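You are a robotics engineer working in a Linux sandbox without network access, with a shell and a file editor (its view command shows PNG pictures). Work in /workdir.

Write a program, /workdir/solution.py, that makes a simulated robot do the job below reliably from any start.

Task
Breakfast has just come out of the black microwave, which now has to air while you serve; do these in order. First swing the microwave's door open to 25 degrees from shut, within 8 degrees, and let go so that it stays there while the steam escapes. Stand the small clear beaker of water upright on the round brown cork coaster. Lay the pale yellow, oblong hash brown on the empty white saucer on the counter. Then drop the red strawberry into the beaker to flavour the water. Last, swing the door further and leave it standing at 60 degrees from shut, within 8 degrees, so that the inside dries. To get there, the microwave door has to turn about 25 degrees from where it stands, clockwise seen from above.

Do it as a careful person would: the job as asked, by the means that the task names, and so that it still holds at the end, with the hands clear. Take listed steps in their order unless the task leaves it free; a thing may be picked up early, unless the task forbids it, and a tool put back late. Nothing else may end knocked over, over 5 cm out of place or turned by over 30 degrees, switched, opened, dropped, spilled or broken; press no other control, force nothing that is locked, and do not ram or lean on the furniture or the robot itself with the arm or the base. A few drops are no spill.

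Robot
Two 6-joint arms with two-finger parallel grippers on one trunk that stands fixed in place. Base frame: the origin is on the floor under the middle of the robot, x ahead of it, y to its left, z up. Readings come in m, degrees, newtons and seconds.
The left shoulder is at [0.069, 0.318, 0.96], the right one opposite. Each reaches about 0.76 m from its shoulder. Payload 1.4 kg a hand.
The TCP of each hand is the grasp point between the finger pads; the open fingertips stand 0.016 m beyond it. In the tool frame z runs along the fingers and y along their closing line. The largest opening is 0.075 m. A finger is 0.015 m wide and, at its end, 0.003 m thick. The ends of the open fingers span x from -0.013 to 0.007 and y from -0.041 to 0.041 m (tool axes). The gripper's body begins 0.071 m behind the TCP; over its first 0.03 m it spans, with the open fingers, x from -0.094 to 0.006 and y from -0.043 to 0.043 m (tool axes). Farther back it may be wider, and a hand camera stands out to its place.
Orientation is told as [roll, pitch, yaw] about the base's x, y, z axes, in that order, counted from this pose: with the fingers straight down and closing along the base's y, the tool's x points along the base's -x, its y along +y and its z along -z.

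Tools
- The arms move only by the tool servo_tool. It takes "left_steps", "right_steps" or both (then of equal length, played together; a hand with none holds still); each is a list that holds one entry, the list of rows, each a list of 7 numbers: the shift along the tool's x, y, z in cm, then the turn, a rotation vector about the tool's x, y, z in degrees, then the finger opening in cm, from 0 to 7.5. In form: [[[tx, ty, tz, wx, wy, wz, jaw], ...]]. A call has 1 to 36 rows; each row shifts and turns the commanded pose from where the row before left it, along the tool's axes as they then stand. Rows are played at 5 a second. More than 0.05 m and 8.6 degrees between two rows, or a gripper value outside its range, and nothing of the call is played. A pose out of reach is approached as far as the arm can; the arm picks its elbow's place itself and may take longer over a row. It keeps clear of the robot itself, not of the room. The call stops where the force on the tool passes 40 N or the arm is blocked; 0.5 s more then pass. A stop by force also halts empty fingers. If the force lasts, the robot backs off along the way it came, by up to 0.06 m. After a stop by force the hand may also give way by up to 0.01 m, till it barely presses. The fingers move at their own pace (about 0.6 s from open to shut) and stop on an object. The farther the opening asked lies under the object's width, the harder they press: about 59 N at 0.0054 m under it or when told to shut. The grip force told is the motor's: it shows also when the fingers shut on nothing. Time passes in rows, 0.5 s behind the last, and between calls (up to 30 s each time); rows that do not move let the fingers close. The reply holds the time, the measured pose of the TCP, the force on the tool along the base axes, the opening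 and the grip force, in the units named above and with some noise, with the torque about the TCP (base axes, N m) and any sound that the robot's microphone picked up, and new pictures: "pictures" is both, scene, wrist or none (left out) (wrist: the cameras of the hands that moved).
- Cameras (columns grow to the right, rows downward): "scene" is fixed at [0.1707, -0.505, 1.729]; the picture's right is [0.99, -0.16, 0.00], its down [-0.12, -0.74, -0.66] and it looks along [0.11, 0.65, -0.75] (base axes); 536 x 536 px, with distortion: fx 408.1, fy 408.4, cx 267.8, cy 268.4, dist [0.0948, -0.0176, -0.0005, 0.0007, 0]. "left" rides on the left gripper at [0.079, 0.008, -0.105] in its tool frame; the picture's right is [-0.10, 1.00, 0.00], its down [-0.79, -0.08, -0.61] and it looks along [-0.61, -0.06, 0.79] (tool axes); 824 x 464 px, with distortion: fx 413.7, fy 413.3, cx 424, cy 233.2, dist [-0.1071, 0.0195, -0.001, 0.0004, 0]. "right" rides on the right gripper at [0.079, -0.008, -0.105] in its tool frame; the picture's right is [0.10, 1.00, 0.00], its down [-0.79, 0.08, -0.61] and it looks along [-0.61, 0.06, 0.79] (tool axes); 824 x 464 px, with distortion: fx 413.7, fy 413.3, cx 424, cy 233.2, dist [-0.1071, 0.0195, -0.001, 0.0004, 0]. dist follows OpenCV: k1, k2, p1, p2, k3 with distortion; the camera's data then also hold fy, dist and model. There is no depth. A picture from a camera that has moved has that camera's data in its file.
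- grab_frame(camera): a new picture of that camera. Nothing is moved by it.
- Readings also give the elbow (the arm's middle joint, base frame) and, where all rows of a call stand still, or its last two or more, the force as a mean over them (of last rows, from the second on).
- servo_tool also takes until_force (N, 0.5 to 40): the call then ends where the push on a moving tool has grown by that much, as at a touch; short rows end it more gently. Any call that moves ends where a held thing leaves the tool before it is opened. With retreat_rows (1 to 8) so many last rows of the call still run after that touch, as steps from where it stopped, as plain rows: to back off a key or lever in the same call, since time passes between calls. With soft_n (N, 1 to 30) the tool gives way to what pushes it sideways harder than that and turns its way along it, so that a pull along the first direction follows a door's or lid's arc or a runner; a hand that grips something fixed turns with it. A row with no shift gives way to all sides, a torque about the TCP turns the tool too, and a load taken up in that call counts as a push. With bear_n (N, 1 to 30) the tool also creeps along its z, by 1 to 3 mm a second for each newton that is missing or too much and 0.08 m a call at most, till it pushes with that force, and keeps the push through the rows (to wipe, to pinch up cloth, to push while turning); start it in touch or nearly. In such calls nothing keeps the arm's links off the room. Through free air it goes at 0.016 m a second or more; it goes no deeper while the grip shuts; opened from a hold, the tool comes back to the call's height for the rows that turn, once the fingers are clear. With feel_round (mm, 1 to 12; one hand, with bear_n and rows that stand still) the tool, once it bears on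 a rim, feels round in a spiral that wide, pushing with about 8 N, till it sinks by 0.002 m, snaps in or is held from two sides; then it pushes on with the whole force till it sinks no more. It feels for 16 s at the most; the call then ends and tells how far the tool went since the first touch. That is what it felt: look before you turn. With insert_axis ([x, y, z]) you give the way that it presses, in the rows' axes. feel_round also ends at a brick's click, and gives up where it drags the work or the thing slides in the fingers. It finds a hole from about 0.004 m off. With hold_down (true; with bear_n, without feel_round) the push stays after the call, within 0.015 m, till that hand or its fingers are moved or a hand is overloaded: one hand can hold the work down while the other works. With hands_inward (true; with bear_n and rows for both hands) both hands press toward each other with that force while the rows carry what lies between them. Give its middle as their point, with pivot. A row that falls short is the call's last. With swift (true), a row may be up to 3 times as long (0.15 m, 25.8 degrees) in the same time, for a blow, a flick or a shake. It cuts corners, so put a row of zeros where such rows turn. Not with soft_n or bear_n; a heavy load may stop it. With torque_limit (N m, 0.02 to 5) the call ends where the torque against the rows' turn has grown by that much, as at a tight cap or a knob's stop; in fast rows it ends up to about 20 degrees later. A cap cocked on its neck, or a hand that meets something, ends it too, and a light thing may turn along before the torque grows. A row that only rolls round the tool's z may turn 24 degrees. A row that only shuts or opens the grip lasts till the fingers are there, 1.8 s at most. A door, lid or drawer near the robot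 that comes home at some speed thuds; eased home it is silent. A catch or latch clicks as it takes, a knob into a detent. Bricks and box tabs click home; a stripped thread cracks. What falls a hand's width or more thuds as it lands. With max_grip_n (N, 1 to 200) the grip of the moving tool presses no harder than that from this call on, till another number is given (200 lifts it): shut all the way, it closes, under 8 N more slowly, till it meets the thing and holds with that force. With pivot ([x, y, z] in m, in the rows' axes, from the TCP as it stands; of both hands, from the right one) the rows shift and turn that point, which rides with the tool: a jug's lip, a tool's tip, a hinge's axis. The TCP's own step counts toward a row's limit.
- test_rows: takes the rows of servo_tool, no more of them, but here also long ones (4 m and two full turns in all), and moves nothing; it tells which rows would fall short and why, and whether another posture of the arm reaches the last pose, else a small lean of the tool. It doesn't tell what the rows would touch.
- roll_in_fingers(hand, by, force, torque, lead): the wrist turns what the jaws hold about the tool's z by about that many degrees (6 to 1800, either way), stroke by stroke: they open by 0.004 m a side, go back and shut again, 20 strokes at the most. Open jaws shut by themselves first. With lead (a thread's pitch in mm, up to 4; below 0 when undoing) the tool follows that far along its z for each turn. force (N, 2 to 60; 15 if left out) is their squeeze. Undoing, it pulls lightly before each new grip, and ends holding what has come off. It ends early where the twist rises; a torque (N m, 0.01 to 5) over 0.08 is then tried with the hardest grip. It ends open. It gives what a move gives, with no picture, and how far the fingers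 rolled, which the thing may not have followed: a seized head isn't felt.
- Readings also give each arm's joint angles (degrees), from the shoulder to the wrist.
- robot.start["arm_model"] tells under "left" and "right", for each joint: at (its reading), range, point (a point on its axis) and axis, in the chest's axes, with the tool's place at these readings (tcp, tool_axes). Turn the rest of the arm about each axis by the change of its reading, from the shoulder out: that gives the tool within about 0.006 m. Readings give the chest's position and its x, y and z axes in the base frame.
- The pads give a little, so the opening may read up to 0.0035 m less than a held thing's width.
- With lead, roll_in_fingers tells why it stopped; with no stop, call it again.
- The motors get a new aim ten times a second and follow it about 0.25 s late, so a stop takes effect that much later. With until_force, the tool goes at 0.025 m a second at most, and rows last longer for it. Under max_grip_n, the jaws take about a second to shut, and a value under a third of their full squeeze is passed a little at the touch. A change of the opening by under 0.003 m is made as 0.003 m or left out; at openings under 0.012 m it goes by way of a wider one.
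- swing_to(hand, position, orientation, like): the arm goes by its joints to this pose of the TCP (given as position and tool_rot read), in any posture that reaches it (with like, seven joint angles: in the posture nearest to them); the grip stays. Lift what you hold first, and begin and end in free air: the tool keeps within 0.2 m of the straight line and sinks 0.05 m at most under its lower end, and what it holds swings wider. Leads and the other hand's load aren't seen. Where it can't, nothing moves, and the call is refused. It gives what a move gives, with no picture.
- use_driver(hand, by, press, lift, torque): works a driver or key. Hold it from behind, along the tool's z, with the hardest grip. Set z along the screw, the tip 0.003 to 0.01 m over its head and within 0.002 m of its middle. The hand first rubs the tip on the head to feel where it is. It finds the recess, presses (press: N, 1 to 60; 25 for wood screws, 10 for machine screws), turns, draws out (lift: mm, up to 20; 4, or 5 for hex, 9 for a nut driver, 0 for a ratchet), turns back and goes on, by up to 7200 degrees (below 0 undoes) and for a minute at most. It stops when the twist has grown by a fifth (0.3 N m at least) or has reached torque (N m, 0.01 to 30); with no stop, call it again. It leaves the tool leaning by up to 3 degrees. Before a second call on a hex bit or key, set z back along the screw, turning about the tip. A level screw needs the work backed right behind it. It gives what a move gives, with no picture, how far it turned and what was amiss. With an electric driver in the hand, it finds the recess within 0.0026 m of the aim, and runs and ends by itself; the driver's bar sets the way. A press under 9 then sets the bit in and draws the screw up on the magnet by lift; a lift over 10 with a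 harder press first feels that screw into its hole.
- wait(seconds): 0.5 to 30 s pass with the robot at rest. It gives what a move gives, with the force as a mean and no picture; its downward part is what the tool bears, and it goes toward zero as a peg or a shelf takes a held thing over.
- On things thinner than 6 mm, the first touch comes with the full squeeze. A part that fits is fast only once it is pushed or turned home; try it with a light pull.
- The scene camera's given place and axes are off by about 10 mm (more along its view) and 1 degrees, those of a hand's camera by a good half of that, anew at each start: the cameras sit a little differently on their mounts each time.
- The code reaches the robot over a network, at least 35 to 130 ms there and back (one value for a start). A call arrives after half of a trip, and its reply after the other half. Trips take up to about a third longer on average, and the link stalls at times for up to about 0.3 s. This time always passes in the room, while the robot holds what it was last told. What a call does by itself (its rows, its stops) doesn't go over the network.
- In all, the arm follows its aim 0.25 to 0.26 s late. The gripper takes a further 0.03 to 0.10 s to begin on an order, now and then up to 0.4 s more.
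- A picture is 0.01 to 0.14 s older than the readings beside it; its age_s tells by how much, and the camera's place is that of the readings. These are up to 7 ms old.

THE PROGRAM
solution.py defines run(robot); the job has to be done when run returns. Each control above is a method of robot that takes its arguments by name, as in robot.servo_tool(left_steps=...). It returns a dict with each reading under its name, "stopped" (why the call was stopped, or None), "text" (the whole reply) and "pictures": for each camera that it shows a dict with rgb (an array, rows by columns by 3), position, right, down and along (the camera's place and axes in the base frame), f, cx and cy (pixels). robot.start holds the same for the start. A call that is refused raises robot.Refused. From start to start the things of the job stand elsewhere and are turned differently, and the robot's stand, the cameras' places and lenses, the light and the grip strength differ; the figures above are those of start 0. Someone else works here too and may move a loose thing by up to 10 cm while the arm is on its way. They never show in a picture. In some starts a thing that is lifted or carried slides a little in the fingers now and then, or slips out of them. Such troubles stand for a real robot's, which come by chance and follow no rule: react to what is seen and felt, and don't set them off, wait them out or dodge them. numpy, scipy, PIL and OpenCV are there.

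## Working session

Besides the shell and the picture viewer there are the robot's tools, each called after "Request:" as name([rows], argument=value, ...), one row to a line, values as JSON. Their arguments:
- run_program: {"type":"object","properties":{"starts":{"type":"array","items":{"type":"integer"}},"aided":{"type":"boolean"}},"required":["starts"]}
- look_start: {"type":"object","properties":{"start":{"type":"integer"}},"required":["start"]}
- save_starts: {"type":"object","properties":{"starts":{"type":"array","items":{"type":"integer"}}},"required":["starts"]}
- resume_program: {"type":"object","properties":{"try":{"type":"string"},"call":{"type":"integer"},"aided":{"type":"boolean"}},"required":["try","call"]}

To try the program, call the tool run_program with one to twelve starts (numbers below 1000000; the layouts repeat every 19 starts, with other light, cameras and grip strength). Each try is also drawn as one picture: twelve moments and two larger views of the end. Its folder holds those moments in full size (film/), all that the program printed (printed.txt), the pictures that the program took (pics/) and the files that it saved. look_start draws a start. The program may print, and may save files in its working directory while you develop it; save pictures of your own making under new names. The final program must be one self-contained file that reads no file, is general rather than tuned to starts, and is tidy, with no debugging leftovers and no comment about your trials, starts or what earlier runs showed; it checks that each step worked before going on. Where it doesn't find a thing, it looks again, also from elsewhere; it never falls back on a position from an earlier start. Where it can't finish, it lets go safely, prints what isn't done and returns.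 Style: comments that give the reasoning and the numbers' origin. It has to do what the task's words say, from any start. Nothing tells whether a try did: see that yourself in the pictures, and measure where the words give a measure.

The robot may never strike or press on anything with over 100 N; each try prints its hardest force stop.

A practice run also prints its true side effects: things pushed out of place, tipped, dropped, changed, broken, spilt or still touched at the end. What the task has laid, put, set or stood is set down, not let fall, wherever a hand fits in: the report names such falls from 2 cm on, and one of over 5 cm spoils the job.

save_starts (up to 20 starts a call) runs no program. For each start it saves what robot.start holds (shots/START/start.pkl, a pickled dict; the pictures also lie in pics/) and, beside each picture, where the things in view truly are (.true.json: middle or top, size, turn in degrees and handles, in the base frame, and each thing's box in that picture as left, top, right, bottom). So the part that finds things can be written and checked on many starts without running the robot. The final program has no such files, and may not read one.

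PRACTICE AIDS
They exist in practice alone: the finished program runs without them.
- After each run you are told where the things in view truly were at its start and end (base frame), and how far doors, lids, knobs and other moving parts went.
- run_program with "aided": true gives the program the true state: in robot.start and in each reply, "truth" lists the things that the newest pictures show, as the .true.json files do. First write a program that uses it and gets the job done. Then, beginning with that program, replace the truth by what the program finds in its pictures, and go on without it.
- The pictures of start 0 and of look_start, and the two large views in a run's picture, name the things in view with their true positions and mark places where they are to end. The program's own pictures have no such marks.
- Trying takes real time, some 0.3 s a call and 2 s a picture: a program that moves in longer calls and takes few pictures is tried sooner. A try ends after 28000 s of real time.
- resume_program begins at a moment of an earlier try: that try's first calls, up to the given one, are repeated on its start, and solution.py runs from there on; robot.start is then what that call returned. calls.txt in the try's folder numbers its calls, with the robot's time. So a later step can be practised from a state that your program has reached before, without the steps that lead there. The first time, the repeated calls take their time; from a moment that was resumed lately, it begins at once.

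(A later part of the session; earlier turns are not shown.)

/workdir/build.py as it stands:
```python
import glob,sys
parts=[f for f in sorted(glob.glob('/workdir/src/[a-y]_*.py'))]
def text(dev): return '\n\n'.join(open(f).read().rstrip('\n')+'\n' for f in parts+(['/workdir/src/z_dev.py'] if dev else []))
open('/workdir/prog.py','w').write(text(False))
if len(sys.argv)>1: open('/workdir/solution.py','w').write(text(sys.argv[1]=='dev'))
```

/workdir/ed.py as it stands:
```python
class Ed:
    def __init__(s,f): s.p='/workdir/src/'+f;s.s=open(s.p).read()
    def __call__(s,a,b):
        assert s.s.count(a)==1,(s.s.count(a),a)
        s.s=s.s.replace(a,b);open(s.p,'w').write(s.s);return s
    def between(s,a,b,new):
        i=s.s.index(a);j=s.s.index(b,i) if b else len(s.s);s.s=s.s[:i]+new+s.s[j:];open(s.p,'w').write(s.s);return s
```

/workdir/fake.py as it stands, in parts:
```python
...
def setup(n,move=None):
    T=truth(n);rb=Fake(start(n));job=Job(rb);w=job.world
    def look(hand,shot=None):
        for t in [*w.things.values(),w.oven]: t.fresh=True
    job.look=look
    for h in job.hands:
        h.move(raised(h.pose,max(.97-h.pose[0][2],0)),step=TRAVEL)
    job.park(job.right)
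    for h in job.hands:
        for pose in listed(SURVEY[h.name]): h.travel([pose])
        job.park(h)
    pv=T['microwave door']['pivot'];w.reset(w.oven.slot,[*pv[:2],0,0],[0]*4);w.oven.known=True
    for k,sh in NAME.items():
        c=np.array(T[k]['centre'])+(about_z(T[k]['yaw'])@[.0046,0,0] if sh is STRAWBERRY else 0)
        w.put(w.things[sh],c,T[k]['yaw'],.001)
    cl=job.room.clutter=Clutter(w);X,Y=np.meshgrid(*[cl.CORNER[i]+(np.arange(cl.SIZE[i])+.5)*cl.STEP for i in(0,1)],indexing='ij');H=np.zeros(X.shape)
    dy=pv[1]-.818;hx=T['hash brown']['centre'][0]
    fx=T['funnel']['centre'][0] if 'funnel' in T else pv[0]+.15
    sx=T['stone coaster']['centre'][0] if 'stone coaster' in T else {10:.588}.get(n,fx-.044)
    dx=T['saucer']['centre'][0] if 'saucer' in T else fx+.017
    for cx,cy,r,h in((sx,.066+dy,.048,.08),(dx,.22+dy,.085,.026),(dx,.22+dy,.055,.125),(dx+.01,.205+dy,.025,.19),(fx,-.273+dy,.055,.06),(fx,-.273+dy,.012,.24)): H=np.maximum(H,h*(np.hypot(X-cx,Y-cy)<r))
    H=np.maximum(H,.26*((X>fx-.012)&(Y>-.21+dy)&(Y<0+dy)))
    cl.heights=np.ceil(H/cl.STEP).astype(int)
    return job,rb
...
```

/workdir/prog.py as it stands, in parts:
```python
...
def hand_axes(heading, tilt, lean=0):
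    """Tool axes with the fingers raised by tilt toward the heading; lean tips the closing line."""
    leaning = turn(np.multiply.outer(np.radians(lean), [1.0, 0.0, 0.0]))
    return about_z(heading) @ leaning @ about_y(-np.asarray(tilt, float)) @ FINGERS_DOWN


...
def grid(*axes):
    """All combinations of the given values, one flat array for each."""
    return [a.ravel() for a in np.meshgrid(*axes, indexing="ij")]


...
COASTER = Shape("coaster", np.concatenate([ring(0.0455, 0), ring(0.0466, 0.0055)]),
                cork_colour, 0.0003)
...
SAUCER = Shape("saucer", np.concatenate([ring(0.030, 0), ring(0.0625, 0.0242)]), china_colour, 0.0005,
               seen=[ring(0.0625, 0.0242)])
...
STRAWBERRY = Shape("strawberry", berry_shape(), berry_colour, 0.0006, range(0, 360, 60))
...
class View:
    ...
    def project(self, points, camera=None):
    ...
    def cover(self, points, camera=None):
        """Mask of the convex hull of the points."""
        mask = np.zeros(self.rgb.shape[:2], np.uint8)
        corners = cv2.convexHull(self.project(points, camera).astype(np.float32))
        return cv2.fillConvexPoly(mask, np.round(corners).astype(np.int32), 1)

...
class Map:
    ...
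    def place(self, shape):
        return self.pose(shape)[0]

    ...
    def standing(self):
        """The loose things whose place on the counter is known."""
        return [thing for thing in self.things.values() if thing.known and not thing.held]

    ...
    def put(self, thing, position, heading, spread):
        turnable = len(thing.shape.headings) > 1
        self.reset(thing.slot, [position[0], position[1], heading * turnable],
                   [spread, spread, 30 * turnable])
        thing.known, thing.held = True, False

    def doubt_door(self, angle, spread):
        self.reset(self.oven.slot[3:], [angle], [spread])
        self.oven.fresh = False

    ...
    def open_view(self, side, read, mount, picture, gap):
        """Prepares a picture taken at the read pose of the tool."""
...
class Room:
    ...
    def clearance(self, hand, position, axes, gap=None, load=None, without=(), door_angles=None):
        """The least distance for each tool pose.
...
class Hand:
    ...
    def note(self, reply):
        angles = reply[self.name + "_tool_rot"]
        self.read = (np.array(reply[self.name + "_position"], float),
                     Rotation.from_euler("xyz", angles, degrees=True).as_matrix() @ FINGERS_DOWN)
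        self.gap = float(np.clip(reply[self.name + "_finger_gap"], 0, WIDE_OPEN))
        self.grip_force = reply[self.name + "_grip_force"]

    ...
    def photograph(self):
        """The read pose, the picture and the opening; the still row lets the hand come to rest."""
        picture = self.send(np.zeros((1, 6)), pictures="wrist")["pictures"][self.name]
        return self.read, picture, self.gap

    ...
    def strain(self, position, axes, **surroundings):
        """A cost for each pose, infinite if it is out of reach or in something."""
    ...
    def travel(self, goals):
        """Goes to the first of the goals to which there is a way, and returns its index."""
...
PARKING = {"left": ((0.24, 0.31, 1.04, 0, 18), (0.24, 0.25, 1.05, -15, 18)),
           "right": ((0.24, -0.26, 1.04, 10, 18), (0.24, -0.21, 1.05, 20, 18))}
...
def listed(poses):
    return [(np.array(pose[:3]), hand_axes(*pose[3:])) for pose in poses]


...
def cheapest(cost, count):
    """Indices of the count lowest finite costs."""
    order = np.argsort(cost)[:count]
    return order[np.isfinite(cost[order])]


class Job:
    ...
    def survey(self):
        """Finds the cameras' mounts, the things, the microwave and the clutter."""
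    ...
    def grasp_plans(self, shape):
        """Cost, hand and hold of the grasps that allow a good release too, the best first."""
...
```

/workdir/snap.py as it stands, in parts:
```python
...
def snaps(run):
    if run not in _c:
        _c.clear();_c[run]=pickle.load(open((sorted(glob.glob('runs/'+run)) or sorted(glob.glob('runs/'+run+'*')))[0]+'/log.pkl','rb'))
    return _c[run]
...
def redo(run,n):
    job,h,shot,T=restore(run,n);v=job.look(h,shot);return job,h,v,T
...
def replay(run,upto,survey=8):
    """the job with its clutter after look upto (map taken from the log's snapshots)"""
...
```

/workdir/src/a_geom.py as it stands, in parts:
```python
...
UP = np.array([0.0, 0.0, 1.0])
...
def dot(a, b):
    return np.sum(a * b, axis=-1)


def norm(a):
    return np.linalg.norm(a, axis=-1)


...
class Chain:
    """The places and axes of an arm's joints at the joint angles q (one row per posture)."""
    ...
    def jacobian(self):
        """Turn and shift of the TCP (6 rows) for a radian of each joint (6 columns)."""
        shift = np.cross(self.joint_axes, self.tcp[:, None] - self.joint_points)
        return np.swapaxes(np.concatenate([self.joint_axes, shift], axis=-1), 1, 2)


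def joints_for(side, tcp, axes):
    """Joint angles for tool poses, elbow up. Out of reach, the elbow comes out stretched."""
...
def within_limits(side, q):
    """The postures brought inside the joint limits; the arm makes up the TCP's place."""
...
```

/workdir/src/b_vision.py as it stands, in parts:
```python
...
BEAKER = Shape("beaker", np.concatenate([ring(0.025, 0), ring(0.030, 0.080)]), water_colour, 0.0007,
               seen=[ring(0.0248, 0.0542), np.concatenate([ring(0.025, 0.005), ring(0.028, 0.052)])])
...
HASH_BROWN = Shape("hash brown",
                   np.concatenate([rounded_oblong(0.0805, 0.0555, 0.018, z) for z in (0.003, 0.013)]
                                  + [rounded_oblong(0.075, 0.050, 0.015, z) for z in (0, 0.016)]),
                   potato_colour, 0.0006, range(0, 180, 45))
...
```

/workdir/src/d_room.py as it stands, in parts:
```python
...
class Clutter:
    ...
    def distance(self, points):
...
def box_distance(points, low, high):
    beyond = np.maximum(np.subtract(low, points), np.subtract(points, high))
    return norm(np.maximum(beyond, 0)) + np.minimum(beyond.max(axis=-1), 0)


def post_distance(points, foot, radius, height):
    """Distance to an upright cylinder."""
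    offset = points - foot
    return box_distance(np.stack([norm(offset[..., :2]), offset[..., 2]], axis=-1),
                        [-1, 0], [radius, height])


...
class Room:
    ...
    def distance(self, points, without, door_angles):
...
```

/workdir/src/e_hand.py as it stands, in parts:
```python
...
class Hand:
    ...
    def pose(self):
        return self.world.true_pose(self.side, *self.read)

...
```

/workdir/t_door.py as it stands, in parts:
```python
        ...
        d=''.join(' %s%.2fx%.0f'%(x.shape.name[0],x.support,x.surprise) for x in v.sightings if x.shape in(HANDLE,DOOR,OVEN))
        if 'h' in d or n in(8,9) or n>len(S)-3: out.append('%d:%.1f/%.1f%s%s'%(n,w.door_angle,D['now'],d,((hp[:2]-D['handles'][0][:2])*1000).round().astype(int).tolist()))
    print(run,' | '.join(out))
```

View /workdir/runs/019_start1/film.png

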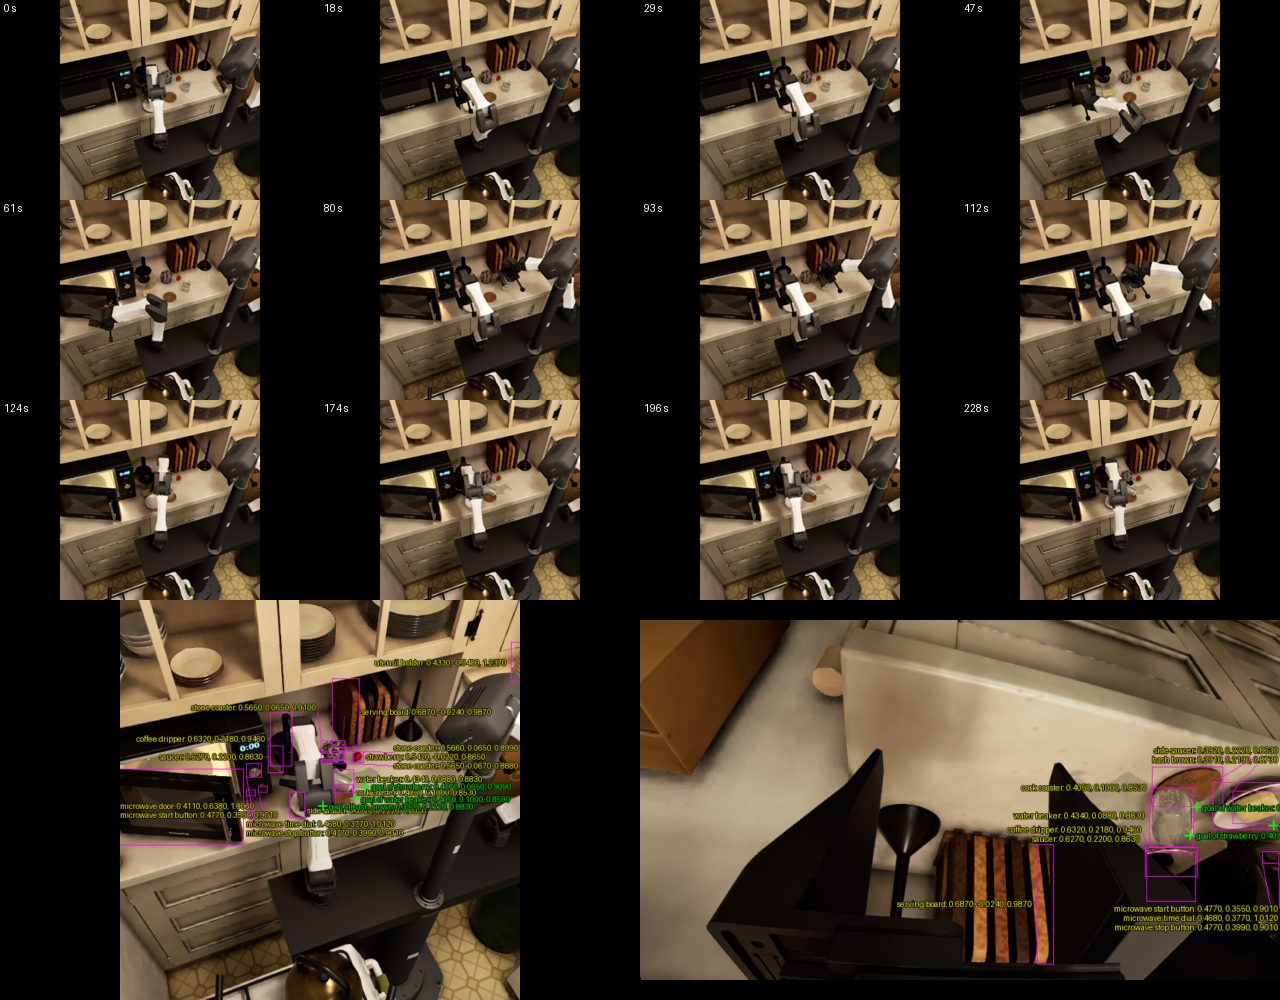

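```bash
cd /workdir && cat > tmp_a.py <<'E'
from snap import *
st,L,S=snaps('019_start6')
for n in (86,129,211,217): print(n,L[n-1][1]['left_joint angles'])
st,L,S=snaps('019_start1')
for i,(kw,r) in enumerate(L):
    b=[t for t in r.get('truth') or [] if t['name']=='water beaker']
    if b and 50<i<110: print(i+1,r['time'],b[0]['centre'])
    if 'heard' in r['text'] or 'sound' in r['text']: print(i+1,[l for l in r['text'].split('\n') if 'sound' in l or 'heard' in l])
for n in (66,67,70): print(n,L[n-1][1]['left_joint angles'],L[n-1][1]['left_ft_torque'])
E
python tmp_a.py; grep -n "#5[5-9] \|#6[0-6] \|LOOK 1[56]" runs/019_start1/log.txt | cut -c1-200 | sed 's/  */ /g'; ls runs/019_start1/film; python -c "
import cv2,glob,numpy as np
f=sorted(glob.glob('/workdir/runs/019_start1/film/*'))
ims=[cv2.imread(x) for x in f[7:10]];print(ims[0].shape)
h,w=ims[0].shape[:2]
cv2.imwrite('/workdir/v/a.png',np.hstack([cv2.resize(i[int(h*.2):int(h*.62),int(w*.25):int(w*.75)],None,fx=1.7,fy=1.7) for i in ims]))"
```

```text
86 [11.1, 51.5, 0.0, 61.0, 62.3, 68.1, 103.4]
129 [22.3, 61.3, 0.0, 35.4, 74.9, 72.1, -65.1]
211 [31.0, 65.9, 0.0, 23.4, 62.3, 69.2, -31.5]
217 [30.5, 60.4, 0.0, 35.3, 56.4, 68.6, -31.7]
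52 95.4 [0.426, -0.029, 0.913]
53 96.2 [0.426, -0.029, 0.913]
54 100.3 [0.401, 0.101, 0.914]
55 101.1 [0.401, 0.101, 0.914]
56 102.8 [0.402, 0.103, 0.904]
57 103.5 [0.401, 0.102, 0.899]
58 104.3 [0.4, 0.101, 0.899]
59 105.1 [0.4, 0.099, 0.901]
60 105.8 [0.402, 0.103, 0.904]
61 107.4 [0.402, 0.102, 0.896]
62 108.5 [0.402, 0.102, 0.896]
63 111.5 [0.402, 0.102, 0.896]
64 112.5 [0.402, 0.102, 0.896]
65 113.2 [0.402, 0.102, 0.896]
66 117.4 [0.402, 0.102, 0.896]
67 122.1 [0.404, 0.104, 0.897]
68 123.2 [0.406, 0.104, 0.898]
69 124.0 [0.406, 0.104, 0.898]
70 126.0 [0.409, 0.11, 0.9]
71 126.9 [0.41, 0.11, 0.901]
72 128.9 [0.409, 0.11, 0.901]
73 130.1 [0.408, 0.11, 0.901]
74 155.7 [0.434, 0.088, 0.883]
75 156.8 [0.434, 0.088, 0.883]
76 157.6 [0.434, 0.088, 0.883]
77 159.9 [0.434, 0.088, 0.883]
78 160.8 [0.434, 0.088, 0.883]
79 161.6 [0.434, 0.088, 0.883]
80 162.3 [0.434, 0.088, 0.883]
81 163.1 [0.434, 0.088, 0.883]
82 165.5 [0.434, 0.088, 0.883]
83 166.2 [0.434, 0.088, 0.883]
84 167.0 [0.434, 0.088, 0.883]
85 168.5 [0.434, 0.088, 0.883]
86 169.7 [0.434, 0.088, 0.883]
87 170.8 [0.434, 0.088, 0.883]
88 171.6 [0.434, 0.088, 0.883]
89 172.6 [0.434, 0.088, 0.883]
90 173.5 [0.434, 0.088, 0.883]
91 174.4 [0.434, 0.088, 0.883]
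92 175.4 [0.434, 0.088, 0.883]
93 178.0 [0.434, 0.088, 0.883]
94 179.0 [0.434, 0.088, 0.883]
95 179.9 [0.434, 0.088, 0.883]
96 180.9 [0.434, 0.088, 0.883]
97 183.1 [0.434, 0.088, 0.883]
98 184.5 [0.434, 0.088, 0.883]
99 185.3 [0.434, 0.088, 0.883]
100 188.2 [0.434, 0.088, 0.883]
101 189.4 [0.434, 0.088, 0.883]
102 190.1 [0.434, 0.088, 0.883]
103 192.1 [0.434, 0.088, 0.883]
104 192.9 [0.434, 0.088, 0.883]
105 193.7 [0.434, 0.088, 0.883]
106 195.6 [0.434, 0.088, 0.883]
107 196.3 [0.434, 0.088, 0.883]
108 197.1 [0.434, 0.088, 0.883]
109 198.7 [0.434, 0.088, 0.883]
110 199.9 [0.434, 0.088, 0.883]
66 [-2.7, -26.8, 0.0, 110.2, 75.9, 90.3, -2.0] [-0.01, 0.01, 0.02]
67 [23.7, 43.6, 0.0, 63.5, 76.4, 109.1, -69.0] [-0.58, 0.41, 0.08]
70 [22.6, 41.1, 0.0, 68.3, 70.9, 110.8, -70.3] [-1.14, 0.91, 0.03]
82: #55 t101.1 r n1 jaw0.0 [0.4118 0.0909 0.9237] err [-2.5 1.1 0.8] 0.5 F [-4.4, -5.8, -2.4] gap 0.0552 16.1 
83:LOOK 15 r lev 0.8478 door 24.6 coas v0.3 s1.00 f1.0 x1[1, 1]| sauc v0.4 s1.00 f1.6 x1[0, 1]| hash v0.8 s1.00 f0.9 x0[2, 3]| stra v1.0 s1.00 f1.0 x0[-2, 1]| HELD beaker [28.1 0.2 49.7] rot [0. 0. 
85: #56 t102.8 r n4 jaw0.0 [0.4119 0.0934 0.9133] err [-1.3 2.9 1.1] 0.3 F [1.7, 2.2, -0.1] gap 0.0552 15.7 
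86: #57 t103.5 r n1 jaw0.0 [0.4132 0.091 0.9087] err [ 0. 0.5 -3.5] 0.2 F [6.2, 8.6, 0.3] gap 0.0552 16.3 
87: #58 t104.3 r n1 jaw0.0 [0.4129 0.0897 0.9082] err [-0.3 -0.8 -4. ] 0.5 F [-3.7, -4.0, -4.3] gap 0.055 16.1 
88: #59 t105.1 r n1 jaw0.0 [0.4121 0.0892 0.9103] err [-1.1 -1.3 -1.9] 0.6 F [-4.4, -6.4, -5.2] gap 0.055 15.9 
89: #60 t105.8 r n1 jaw0.0 [0.4147 0.0917 0.9134] err [1.5 1.2 1.2] 0.4 F [4.2, 6.9, 0.0] gap 0.055 16.6 
91: #61 t107.4 r n5 jaw0.0 [0.414 0.091 0.9056] err [0.8 0.5 4.4] 0.6 F [5.0, 6.8, 1.6] gap 0.055 16.3 
93: #62 t108.5 r n2 jaw7.5 [0.4146 0.0911 0.9058] err [1.4 0.6 4.6] 0.7 F [3.0, 4.4, -0.2] gap 0.075 0.1 
94: #63 t111.5 r n12 jaw7.5 [0.3751 0.0833 0.9633] err [-1.7 1.2 -5.8] 0.9 F [-2.2, -5.1, -3.6] gap 0.075 0.0 
95: #64 t112.5 r n2 jaw7.5 [0.3752 0.0833 0.9636] err [-1.6 1.2 -5.5] 0.9 F [0.1, -1.0, -1.9] gap 0.075 0.1 
97: #65 t113.2 r n1 jaw7.5 [0.3752 0.0834 0.9637] err [-1.6 1.3 -5.4] 0.9 F [0.1, -0.7, -1.8] gap 0.075 0.0 
98:LOOK 16 r lev 0.8478 door 24.6 coas v0.4 s1.00 f0.9 x0[1, 1]| sauc v0.7 s0.98 f1.7 x0[1, 1]| hash v0.8 s0.98 f0.9 x0[2, 2]| stra v1.0 s1.00 f1.0 x0[-2, 1]| beak v1.0 s0.78 f0.6 x0[5, 2]| 
100: #66 t117.4 r n16 jaw7.5 [ 0.2401 -0.2606 1.037 ] err [-0.7 1.1 0.9] 0.3 F [0.9, 2.4, 1.9] gap 0.075 0.0 
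00_0s.png
01_18s.png
02_29s.png
03_47s.png
04_61s.png
05_80s.png
06_93s.png
07_112s.png
08_124s.png
09_174s.png
10_196s.png
11_228s.png
(400, 640, 3)
```

View /workdir/v/a.png

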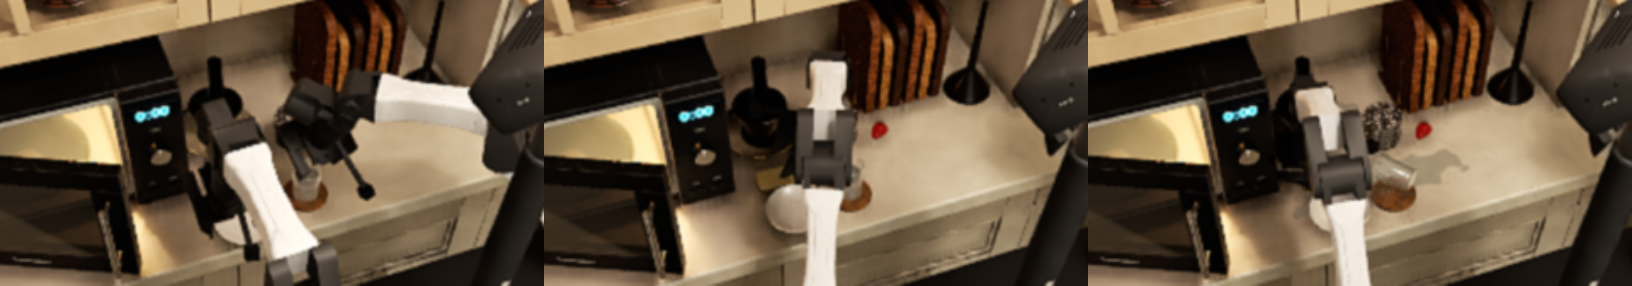

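```bash
cd /workdir && cat > tmp_a.py <<'E'
from snap import *
job,h,v,T=replay('019_start1',17);w=job.world
st,L,S=snaps('019_start1')
print(w.place(BEAKER),w.things[BEAKER].known,BEAKER.radius,BEAKER.height,w.place(HASH_BROWN))
for n in (67,70,72):
    h.note(L[n-1][1]);p,R=h.pose
    b=[t for t in L[n-1][1]['truth'] if t['name']=='water beaker'][0]
    a=np.radians(np.arange(0,360,30));rim=np.array(b['centre'])+np.stack([.031*np.cos(a),.031*np.sin(a),.04+0*a],1)
    loc=(rim-p)@R
    print(n,p.round(3),'heading',np.degrees(np.arctan2(-R[0,1],R[1,1])).round(),'z',R[:,2].round(2),'clear',job.room.clearance(h,p[None],R[None],without=[HASH_BROWN]).round(4))
    print((loc*1000).round().astype(int).tolist())
E
python tmp_a.py; sed -n '/^BEAKER/,/^COASTER/p' src/b_vision.py | head -12; grep -n "^LOOK 1[78]\|#7[3-6] " runs/019_start1/log.txt | cut -c1-220
```

```text
[0.4066 0.1036 0.8527] True 0.030000000000000002 0.08 [0.4921 0.2363 0.8472]
67 [0.49  0.223 0.919] heading -94.0 z [ 0.01  0.33 -0.94] clear [0.0019]
[[-110, -47, -57], [-96, -52, -52], [-86, -65, -48], [-83, -80, -47], [-88, -95, -49], [-100, -106, -52], [-114, -109, -58], [-129, -104, -63], [-139, -92, -66], [-141, -76, -67], [-136, -61, -66], [-125, -50, -62]]
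70 [0.497 0.233 0.918] heading -94.0 z [ 0.06  0.33 -0.94] clear [-0.0031]
[[-112, -47, -66], [-97, -52, -61], [-87, -64, -58], [-84, -80, -57], [-89, -95, -60], [-100, -106, -64], [-115, -109, -70], [-129, -104, -75], [-140, -91, -78], [-143, -76, -78], [-138, -61, -76], [-126, -50, -71]]
72 [0.498 0.238 0.921] heading -95.0 z [ 0.07  0.35 -0.94] clear [-0.0075]
[[-116, -47, -67], [-101, -52, -62], [-91, -65, -59], [-88, -80, -58], [-93, -96, -61], [-105, -106, -66], [-119, -109, -71], [-133, -104, -77], [-143, -91, -80], [-146, -76, -80], [-142, -60, -77], [-130, -50, -73]]
BEAKER = Shape("beaker", np.concatenate([ring(0.025, 0), ring(0.030, 0.080)]), water_colour, 0.0007,
               seen=[ring(0.0248, 0.0542), np.concatenate([ring(0.025, 0.005), ring(0.028, 0.052)])])
COASTER = Shape("coaster", np.concatenate([ring(0.0455, 0), ring(0.0466, 0.0055)]),
106:LOOK 17 l lev 0.8472 door 24.4 hash v1.0 s0.75 f1.0 x0[2, 2]| sauc v0.8 s0.90 f0.7 x4[0, 1]|  
111: #73 t130.1 l n2 jaw7.5 [0.4951 0.2302 0.924 ] err [0.8 3.9 3.8] 0.5 F [-0.2, 0.4, -0.8] gap 0.075 0.1   
115: #74 t155.7 l n36 jaw7.5 [0.4858 0.2305 0.9084] err [ 0.6  0.4 -1.2] 0.2 F [4.5, -1.7, 0.0] gap 0.075 0.0   
116: #75 t156.8 l n2 jaw6.8 [0.4857 0.2309 0.9082] err [ 0.5  0.8 -1.4] 0.2 F [2.2, -1.3, 0.0] gap 0.068 0.1 {'max_grip_n': 200}  
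117: #76 t157.6 l n1 jaw6.8 [0.4857 0.2309 0.9082] err [ 0.5  0.8 -1.4] 0.2 F [2.1, -0.7, 0.1] gap 0.068 0.0   
118:LOOK 18 l lev 0.8472 door 24.3 sauc v0.3 s1.00 f1.5 x2[1, 2]| hash v1.0 s0.91 f1.0 x1[2, 3]|  
```

View /workdir/runs/019_start1/ov_17.jpg

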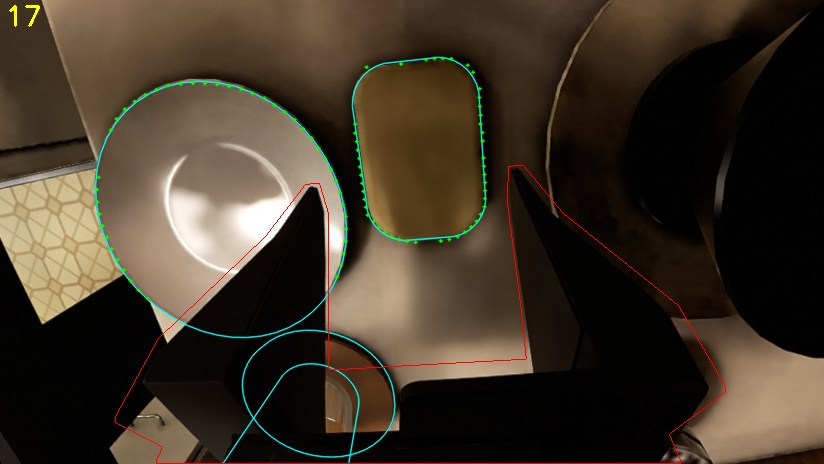

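```bash
cd /workdir && cat > tmp_a.py <<'E'
from snap import *
ims=[]
for run,n in (('019_start1',3),('019_start14',4),('010_start16',6),('019_start12',7)):
    job,h,v,T=redo(run,n);l=v.channels[0]
    im=cv2.applyColorMap(((l+4)/4.5*255).clip(0,255).astype('uint8'),cv2.COLORMAP_TURBO)
    for k,val in enumerate((-3,-2.5,-2,-1.5,-1,0)):
        c=cv2.applyColorMap(np.uint8([[(val+4)/4.5*255]]),cv2.COLORMAP_TURBO)[0,0].tolist();cv2.putText(im,str(val),(10+k*70,30),0,.8,(0,0,0),6);cv2.putText(im,str(val),(10+k*70,30),0,.8,c,2)
    ims.append(cv2.resize(im,None,fx=.75,fy=.75))
cv2.imwrite('v/a.png',np.vstack([np.hstack(ims[:2]),np.hstack(ims[2:])]))
E
python tmp_a.py
```

```text
(no output)
```

View /workdir/v/a.png

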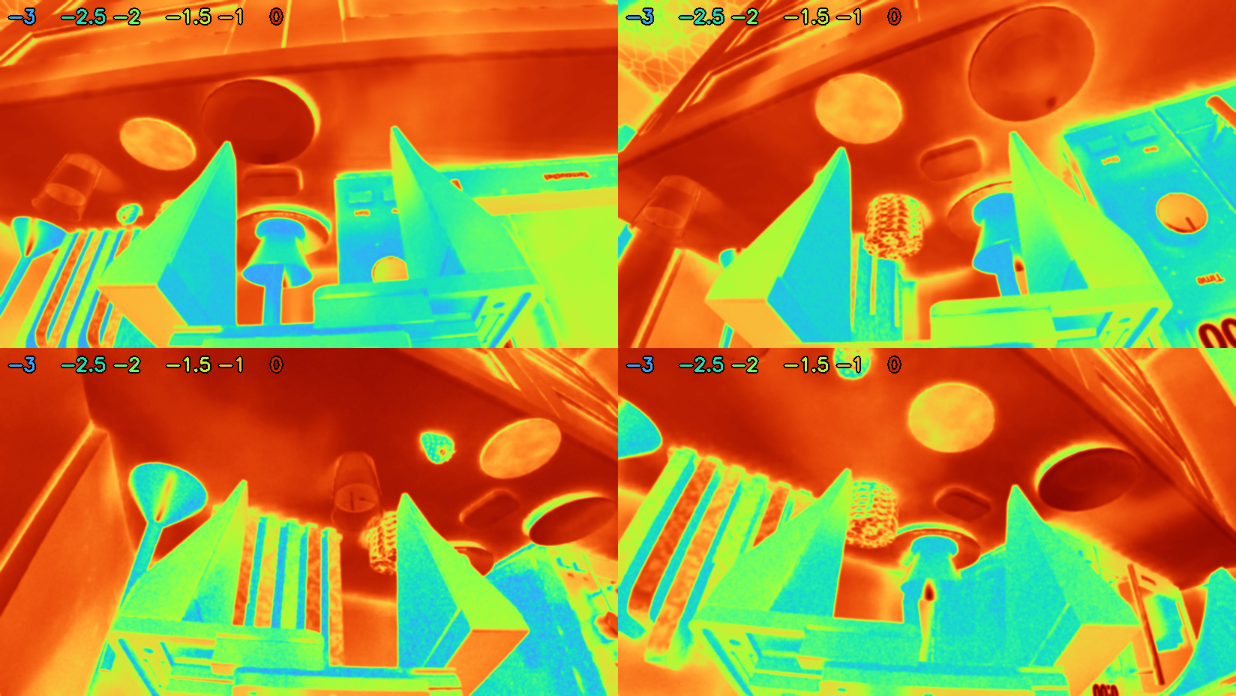

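```bash
cd /workdir && cat > tmp_a.py <<'E'
from ed import Ed
e=Ed('d_room.py')
e.between('''class Clutter:''','''    def distance(self, points):''','''class Clutter:
    """The unknown things on the counter: a block from which each picture carves what it
    shows to be empty, namely the whole line of sight to every pixel of bare counter."""
    STEP = 0.005
    CORNER = np.array([0.33, -0.40, 0.0])  # z counts from the counter
    SIZE = (90, 146, 56)  # up to x = 0.78, to the microwave's side, and 0.28 high

    def __init__(self, world):
        self.world = world
        self.heights = np.full(self.SIZE[:2], self.SIZE[2])  # in steps
        self.black = np.ones(self.SIZE, bool)  # cells that every picture has shown black
        self.solid = np.ones(self.SIZE, bool)
        self.field = None

    def carve(self, view):
        world = self.world
        light, red, blue = view.channels
        shade = np.clip(light, -0.9, 0.15)
        bare = (light > -1.1) & (abs(red + 0.13 * shade) < 0.09) & (abs(blue - 0.17 * shade) < 0.09)
        # The erosions remove speckles and glints, and leave room for the error of the camera's place.
        bare = cv2.erode(bare.astype(np.uint8), np.ones((5, 5))) * view.free
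        lit = cv2.erode((cv2.blur(light, (7, 7)) > -1.8).astype(np.uint8), np.ones((5, 5))) * view.free
        # The line of sight to a known thing is empty as far as that thing.
        empty_to = np.where(bare, 9.0, 0.0).astype(np.float32)
        cells = np.argwhere(self.solid)
        points = self.CORNER + (cells + 0.5) * self.STEP + world.level * UP
        empty = np.zeros(len(cells), bool)
        for thing in world.standing():
            corners = world.points(thing.shape)
            if thing.fresh and view.depth(corners).min() > 0.03:
                empty_to = np.maximum(empty_to, view.cover(corners) * view.free
                                      * np.float32(np.median(view.depth(corners))))
            foot = cv2.convexHull(corners[:, :2].astype(np.float32))
            low = np.flatnonzero((cells[:, 2] == 0) & (norm((points - corners.mean(axis=0))[:, :2]) < 0.08))
            empty[low] |= np.array([cv2.pointPolygonTest(foot, tuple(point), True) > -0.006
                                    for point in points[low, :2]], bool)
        column, row = np.round(view.project(points)).astype(int).T
        depth = view.depth(points)
        inside = (column >= 0) & (column < view.size[0]) & (row >= 0) & (row < view.size[1]) & (depth > 0.03)
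        pixels = row[inside], column[inside]
        empty[inside] |= depth[inside] < empty_to[pixels]
        self.black[tuple(cells[inside].T)] &= ~empty[inside] & (lit[pixels] == 0)
        # Things stand on the counter, so a column ends at its lowest empty cell.
        np.minimum.at(self.heights, tuple(cells[empty, :2].T), cells[empty, 2])
        heights = ndimage.grey_opening(self.heights, 3)  # no thing is thinner than 3 steps
        # But the black coffee dripper overhangs its foot, by up to half its height or 9 steps.
        for level in range(self.SIZE[2]):
            aside = ndimage.distance_transform_edt(heights <= level) if heights.max() > level else np.inf
            self.solid[..., level] &= aside <= min(level / 2, 9) * self.black[..., level]
        self.field = None

''')
e('''                          + [[-0.005, 0.012, -0.064, 0.012], [-0.08, 0.006, -0.062, 0.008]])''',
'''                          + [[x, 0.011, -0.064, 0.013] for x in (-0.005, -0.045, -0.084)])''')
e('''                position, turned = world.pose(thing.shape)
                corners = thing.shape.points
                parts.append(box_distance((points - position) @ turned, corners.min(axis=0), corners.max(axis=0))
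                             if thing.shape is HASH_BROWN
                             else post_distance(points, position, thing.shape.radius, thing.shape.height))
''','''                shape = thing.shape
                position, turned = world.pose(shape)
                if shape is HASH_BROWN:
                    parts.append(box_distance((points - position) @ turned,
                                              shape.points.min(axis=0), shape.points.max(axis=0)))
                else:
                    parts.append(post_distance(points, position, shape.radius, shape.height)
                                 - BEAKER_MARGIN * (shape is BEAKER))
''')
e('''# The robot's own stand''','''BEAKER_MARGIN = 0.008  # a touch on its rim tips it, so it gets room for all errors together
# The robot's own stand''')
e=Ed('a_geom.py')
e('''# The given ranges less 1.5 degrees or more, and well short of the stretched elbow and wrist.
JOINT_LOW = np.array([-145.0, -85.0, 26.0, -86.0, 14.0, -116.0])
JOINT_HIGH = np.array([170.0, 115.0, 170.0, 86.5, 166.0, 116.0])
''','''JOINT_STOPS = np.array([[-148.0, -88.0, 2.0, -88.0, 2.0, -118.0], [173.0, 118.0, 175.0, 88.0, 178.0, 118.0]])
# Plans keep off the stops, and off the stretched elbow and wrist, where the arm gets unsteady.
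JOINT_LOW = np.array([-145.0, -85.0, 26.0, -86.0, 14.0, -116.0])
JOINT_HIGH = np.array([170.0, 115.0, 170.0, 86.5, 166.0, 116.0])
''')
e.between('''def within_limits''','''# How the readings err''','''def off_the_stops(side, q, margin):
    """The postures kept this far from the joints' stops; the arm makes up the TCP's place."""
    low, high = JOINT_STOPS + [[margin], [-margin]]
    tcp = Chain(side, q).tcp
    for _ in range(3):
        q = np.clip(q, low, high)
        chain = Chain(side, q)
        inverse = np.linalg.pinv(chain.jacobian()[:, 3:, :3], rcond=0.05)
        q[:, :3] += np.degrees(dot(inverse, (tcp - chain.tcp)[:, None]))
    return np.clip(q, low, high)


''')
e=Ed('e_hand.py')
e('within_limits(self.side, joints_for(self.side, positions, axes))','off_the_stops(self.side, joints_for(self.side, positions, axes), 1.5)')
e('''        joints = np.clip(joints, JOINT_LOW - 1, JOINT_HIGH + 1)
        chain, rows = Chain(self.side, joints), []''','''        chain, rows = Chain(self.side, off_the_stops(self.side, joints, 0.6)), []''')
E
python tmp_a.py; python build.py; cat > t_plans.py <<'E'
from snap import *
for run in sys.argv[1:]:
    job,h,v,T=replay(run,8);w=job.world;c=job.room.clutter
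    for hh in job.hands: hh.read=hh.wanted=listed(PARKING[hh.name])[0]
    w.doubt_door(25,.5);out=[]
    new=c.solid.copy();old=np.cumprod(new,axis=2).astype(bool)
    for shape in (BEAKER,HASH_BROWN,STRAWBERRY):
        if shape is HASH_BROWN: w.put(w.things[BEAKER],w.place(COASTER),0,.001);w.things[BEAKER].lift=.006
        if shape is STRAWBERRY: w.put(w.things[HASH_BROWN],w.place(SAUCER),0,.001);w.things[HASH_BROWN].lift=.013
        s=shape.name[:4]
        for sol in (old,new):
            c.solid=sol;c.field=None;p=job.grasp_plans(shape)
            s+=' %.1f%s%s'%(p[0][0],p[0][1].name[0],str(p[0][2][1:4].astype(int).tolist()).replace(' ','')) if p else ' NONE'
        out.append(s)
    print(run,' | '.join(out[1:]),flush=True)
E
python t_plans.py 010_start16 010_start14 010_start18 010_start5 010_start6 010_start11 010_start15 010_start17 009_start1 009_start12 009_start13 009_start4 009_start8 2>&1 | tail -14; cat > tmp_a.py <<'E'
from snap import *
for run,ns in (('010_start16',(19,20,21)),('019_start1',(17,))):
  for n in ns:
    job,h,v,T=replay(run,n);c=job.room.clutter;w=job.world;p,R=h.pose
    print(n,job.room.clearance(h,p[None],R[None],without=[HASH_BROWN])[0])
E
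python tmp_a.py
```

```text
010_start16 hash 6.0l[0,30,-6] 6.0l[0,30,-6] | stra 0.8l[0,0,0] 0.8l[0,0,0]
010_start14 hash 2.9l[0,-5,0] 13.3l[-8,30,-6] | stra 1.5r[-12,30,0] 1.7r[0,20,-10]
010_start18 hash 5.2l[0,-10,0] 9.2l[0,30,-6] | stra 0.5l[0,10,0] 0.5l[0,10,0]
010_start5 hash 2.7l[0,25,0] 2.7l[0,25,0] | stra 5.3l[-36,40,-10] 5.3l[-36,40,-10]
010_start6 hash 10.3l[0,-10,0] 10.6l[0,-10,-6] | stra 2.7r[-24,30,-10] 2.9l[-12,40,0]
010_start11 hash 2.6l[0,30,0] 4.0l[0,30,0] | stra 1.4l[-12,30,0] 4.0l[-24,40,0]
010_start15 hash 9.8l[0,-10,6] 23.0l[0,-20,-6] | stra 0.9l[0,10,0] 0.9l[0,10,0]
010_start17 hash 2.4l[0,10,-6] 6.8l[0,5,6] | stra 2.4r[-12,20,-10] 3.1r[-12,10,-10]
009_start1 hash 2.4l[0,15,0] 11.4l[0,38,-6] | stra 3.8r[-24,20,-18] 10.9r[36,40,18]
009_start12 hash 3.1l[0,10,-6] 9.2l[0,20,-6] | stra 0.8r[0,10,0] 0.8r[0,10,0]
009_start13 hash 7.6l[0,15,-6] 11.9l[-8,25,-6] | stra 0.7l[0,20,0] 0.7l[0,20,0]
009_start4 hash 1.2l[0,0,0] 3.8l[0,0,-6] | stra 1.6r[0,20,-10] 3.2r[0,40,-18]
009_start8 hash 1.0l[0,10,0] 4.1l[0,5,6] | stra 0.6l[0,10,0] 0.6l[0,10,0]
19 0.008510629618447412
20 0.006433900463095629
21 0.015851151660868396
17 9.710594257367026e-05
```

```bash
cd /workdir && cat > t_cl.py <<'E'
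from snap import *
ims=[]
for a in sys.argv[1:]:
    run,n=a.split(':');job,h,v,T=replay(run,int(n));c=job.room.clutter
    solid=ndimage.grey_opening(c.solid,(3,3,1));col=np.cumprod(solid,axis=2).astype(bool)
    TT={}
    for s in snaps(run)[2]: TT.update(s['truth'])
    top=np.where(solid.any(2),solid.shape[2]-np.argmax(solid[...,::-1],2),0)
    im=cv2.applyColorMap((top*255/40).clip(0,255).astype('uint8'),cv2.COLORMAP_TURBO);im[top==0]=255
    im=cv2.resize(im,None,fx=4,fy=4,interpolation=0)
    P=lambda x,y:(int((y-c.CORNER[1])/c.STEP*4),int((x-c.CORNER[0])/c.STEP*4))
    for t in job.world.standing():
        cv2.polylines(im,[cv2.convexHull(np.array([P(*p[:2]) for p in job.world.points(t.shape)]))],True,(0,0,0),1)
    d=TT['saucer']['centre'];cv2.circle(im,P(*d[:2]),int(.055/c.STEP*4),(255,0,255),1)
    k=TT['stone coaster'];cv2.circle(im,P(*k['centre'][:2]),int(k['size'][0]/2/c.STEP*4),(255,0,255),1)
    im=im[:,200:][::-1,::-1];side=[]
    for y in (d[1],k['centre'][1]):
        j=int((y-c.CORNER[1])/c.STEP);s=np.full((*solid[:,j].shape,3),255,'uint8');s[solid[:,j]]=(0,0,255);s[col[:,j]]=(90,90,90)
        s=cv2.resize(s,None,fx=4,fy=4,interpolation=0);xx=(d if y==d[1] else k['centre'])[0];r=.055 if y==d[1] else k['size'][0]/2
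        cv2.rectangle(s,(0,P(xx-r,0)[1]),(int((.1 if y==d[1] else .066)/c.STEP*4),P(xx+r,0)[1]),(255,0,255),1);side.append(s[::-1,:130])
    ims.append(np.hstack([im,*side]))
print({k:v for k,v in TT['coffee dripper'].items() if k in('centre','size')},TT['saucer']['centre'])
cv2.imwrite('v/a.png',np.vstack([np.hstack(ims[:2]),np.hstack(ims[2:])]))
E
python t_cl.py 010_start16:19 010_start14:8 009_start1:8 010_start15:8
```

```text
Traceback (most recent call last):
  File "/workdir/t_cl.py", line 18, in <module>
    j=int((y-c.CORNER[1])/c.STEP);s=np.full((*solid[:,j].shape,3),255,'uint8');s[solid[:,j]]=(0,0,255);s[col[:,j]]=(90,90,90)
                                              ~~~~~^^^^^
IndexError: index 172 is out of bounds for axis 1 with size 146
```

View /workdir/v/a.png

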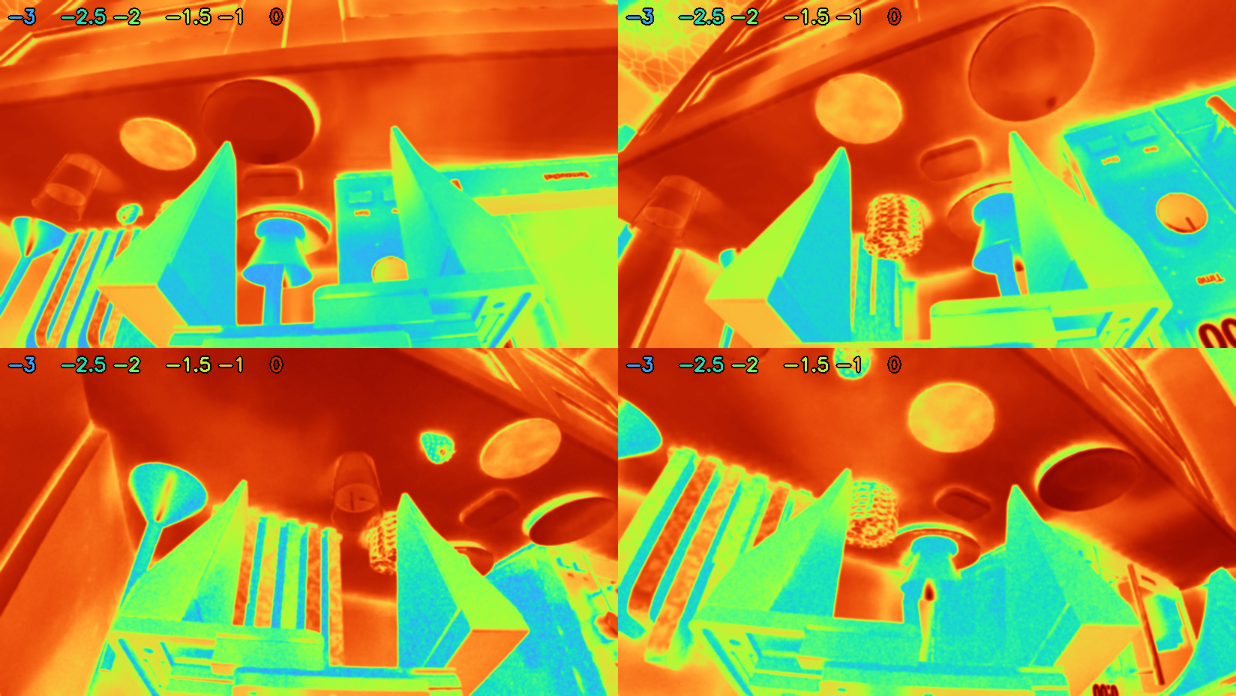

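```bash
cd /workdir && sed -i "s/d=TT\['saucer'\]\['centre'\]/d=np.array(TT['coffee dripper']['centre'])+[-.005,.002,0]/; s/k=TT\['stone coaster'\]/k=dict(centre=[d[0]-.061,.065],size=[.09])/; s/,TT\['saucer'\]\['centre'\])/,TT['stone coaster'])/" t_cl.py && python t_cl.py 010_start16:19 010_start14:8 009_start1:8 010_start15:8 | cut -c1-400
```

```text
{'centre': [0.621, 0.218, 0.946], 'size': [0.127, 0.11, 0.173]} {'name': 'stone coaster', 'centre': [0.558, 0.064, 0.855], 'size': [0.086, 0.086, 0.011], 'yaw': -90.0, 'tilt': 0, 'foot_top_z': [0.85, 0.861]}
```

View /workdir/v/a.png

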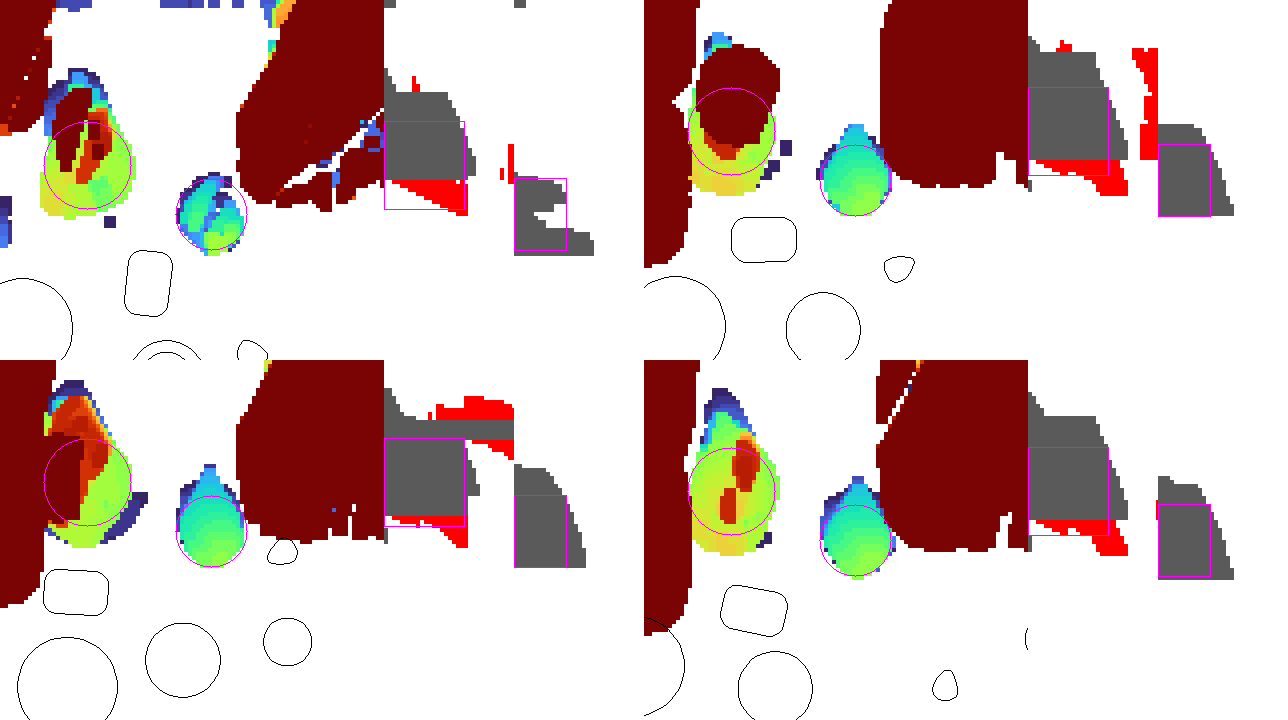

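```bash
cd /workdir && cat > tmp_a.py <<'E'
from ed import Ed
e=Ed('d_room.py')
e('''        # The erosions remove speckles and glints, and leave room for the error of the camera's place.
        bare = cv2.erode(bare.astype(np.uint8), np.ones((5, 5))) * view.free
        lit = cv2.erode((cv2.blur(light, (7, 7)) > -1.8).astype(np.uint8), np.ones((5, 5))) * view.free
''','''        # An erosion by about 2 mm removes speckles, and allows for the error of the camera's place.
        patch = np.ones((2 * round(0.55 / max(view.camera[0][2] - world.level, 0.1)) + 1,) * 2)
        bare = cv2.erode(bare.astype(np.uint8), patch) * view.free
        # Black is what is dark over a wide patch, unlike the stripes of the wooden boards.
        lit = ndimage.grey_closing(cv2.medianBlur((light > -1.8).astype(np.uint8), 5), 3 * len(patch))
        lit = cv2.erode(lit, patch) * view.free
''')
E
python tmp_a.py; grep -n "self.camera\b" src/b_vision.py src/c_map.py | head -5; python build.py; cp prog.py solution.py; cat >> solution.py <<'E'
def run(robot):
    import pickle
    job = Job(robot); job.survey(); L, R = job.left, job.right; out = []
    target = np.array([0.31, 0.10, 1.03])
    L.travel([(np.array([0.31, 0.10, 0.97]), hand_axes(0, 10))])
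    for hd, tl in ((0, 10), (-50, 10), (-100, 10), (45, 10), (80, 10), (-90, 45), (-90, 70)):
        try:
            ax = hand_axes(hd, tl)
            L.travel([(target - ax @ [-0.044, 0, -0.06], ax)])
            heading, tilt, d = grid((90, 80, 70, 60), (85, 75, 65), (0.17, 0.2))
            axes = hand_axes(heading, tilt); pos = target - d[:, None] * axes[..., 2]
            c = R.strain(pos, axes) + (90 - heading) / 100 + (85 - tilt) / 50
            R.travel([(pos[i], axes[i]) for i in cheapest(c, 5)])
            read, pic, gap = R.photograph(); v = job.world.open_view(-1, read, R.mount, pic, gap)
            out.append((hd, tl, np.array(pic['rgb']), {k: x for k, x in pic.items() if k != 'rgb'}, v.camera, L.pose, L.gap))
        except Trouble as t: print(hd, tl, t)
    pickle.dump(out, open('hand.pkl', 'wb'))
E
```

```text
src/b_vision.py:144:        self.camera = None
src/b_vision.py:150:        position, axes = camera or self.camera
src/b_vision.py:163:        return (points - self.camera[0]) @ self.camera[1][:, 2]
src/b_vision.py:167:        sight = self.camera[0] - point
```

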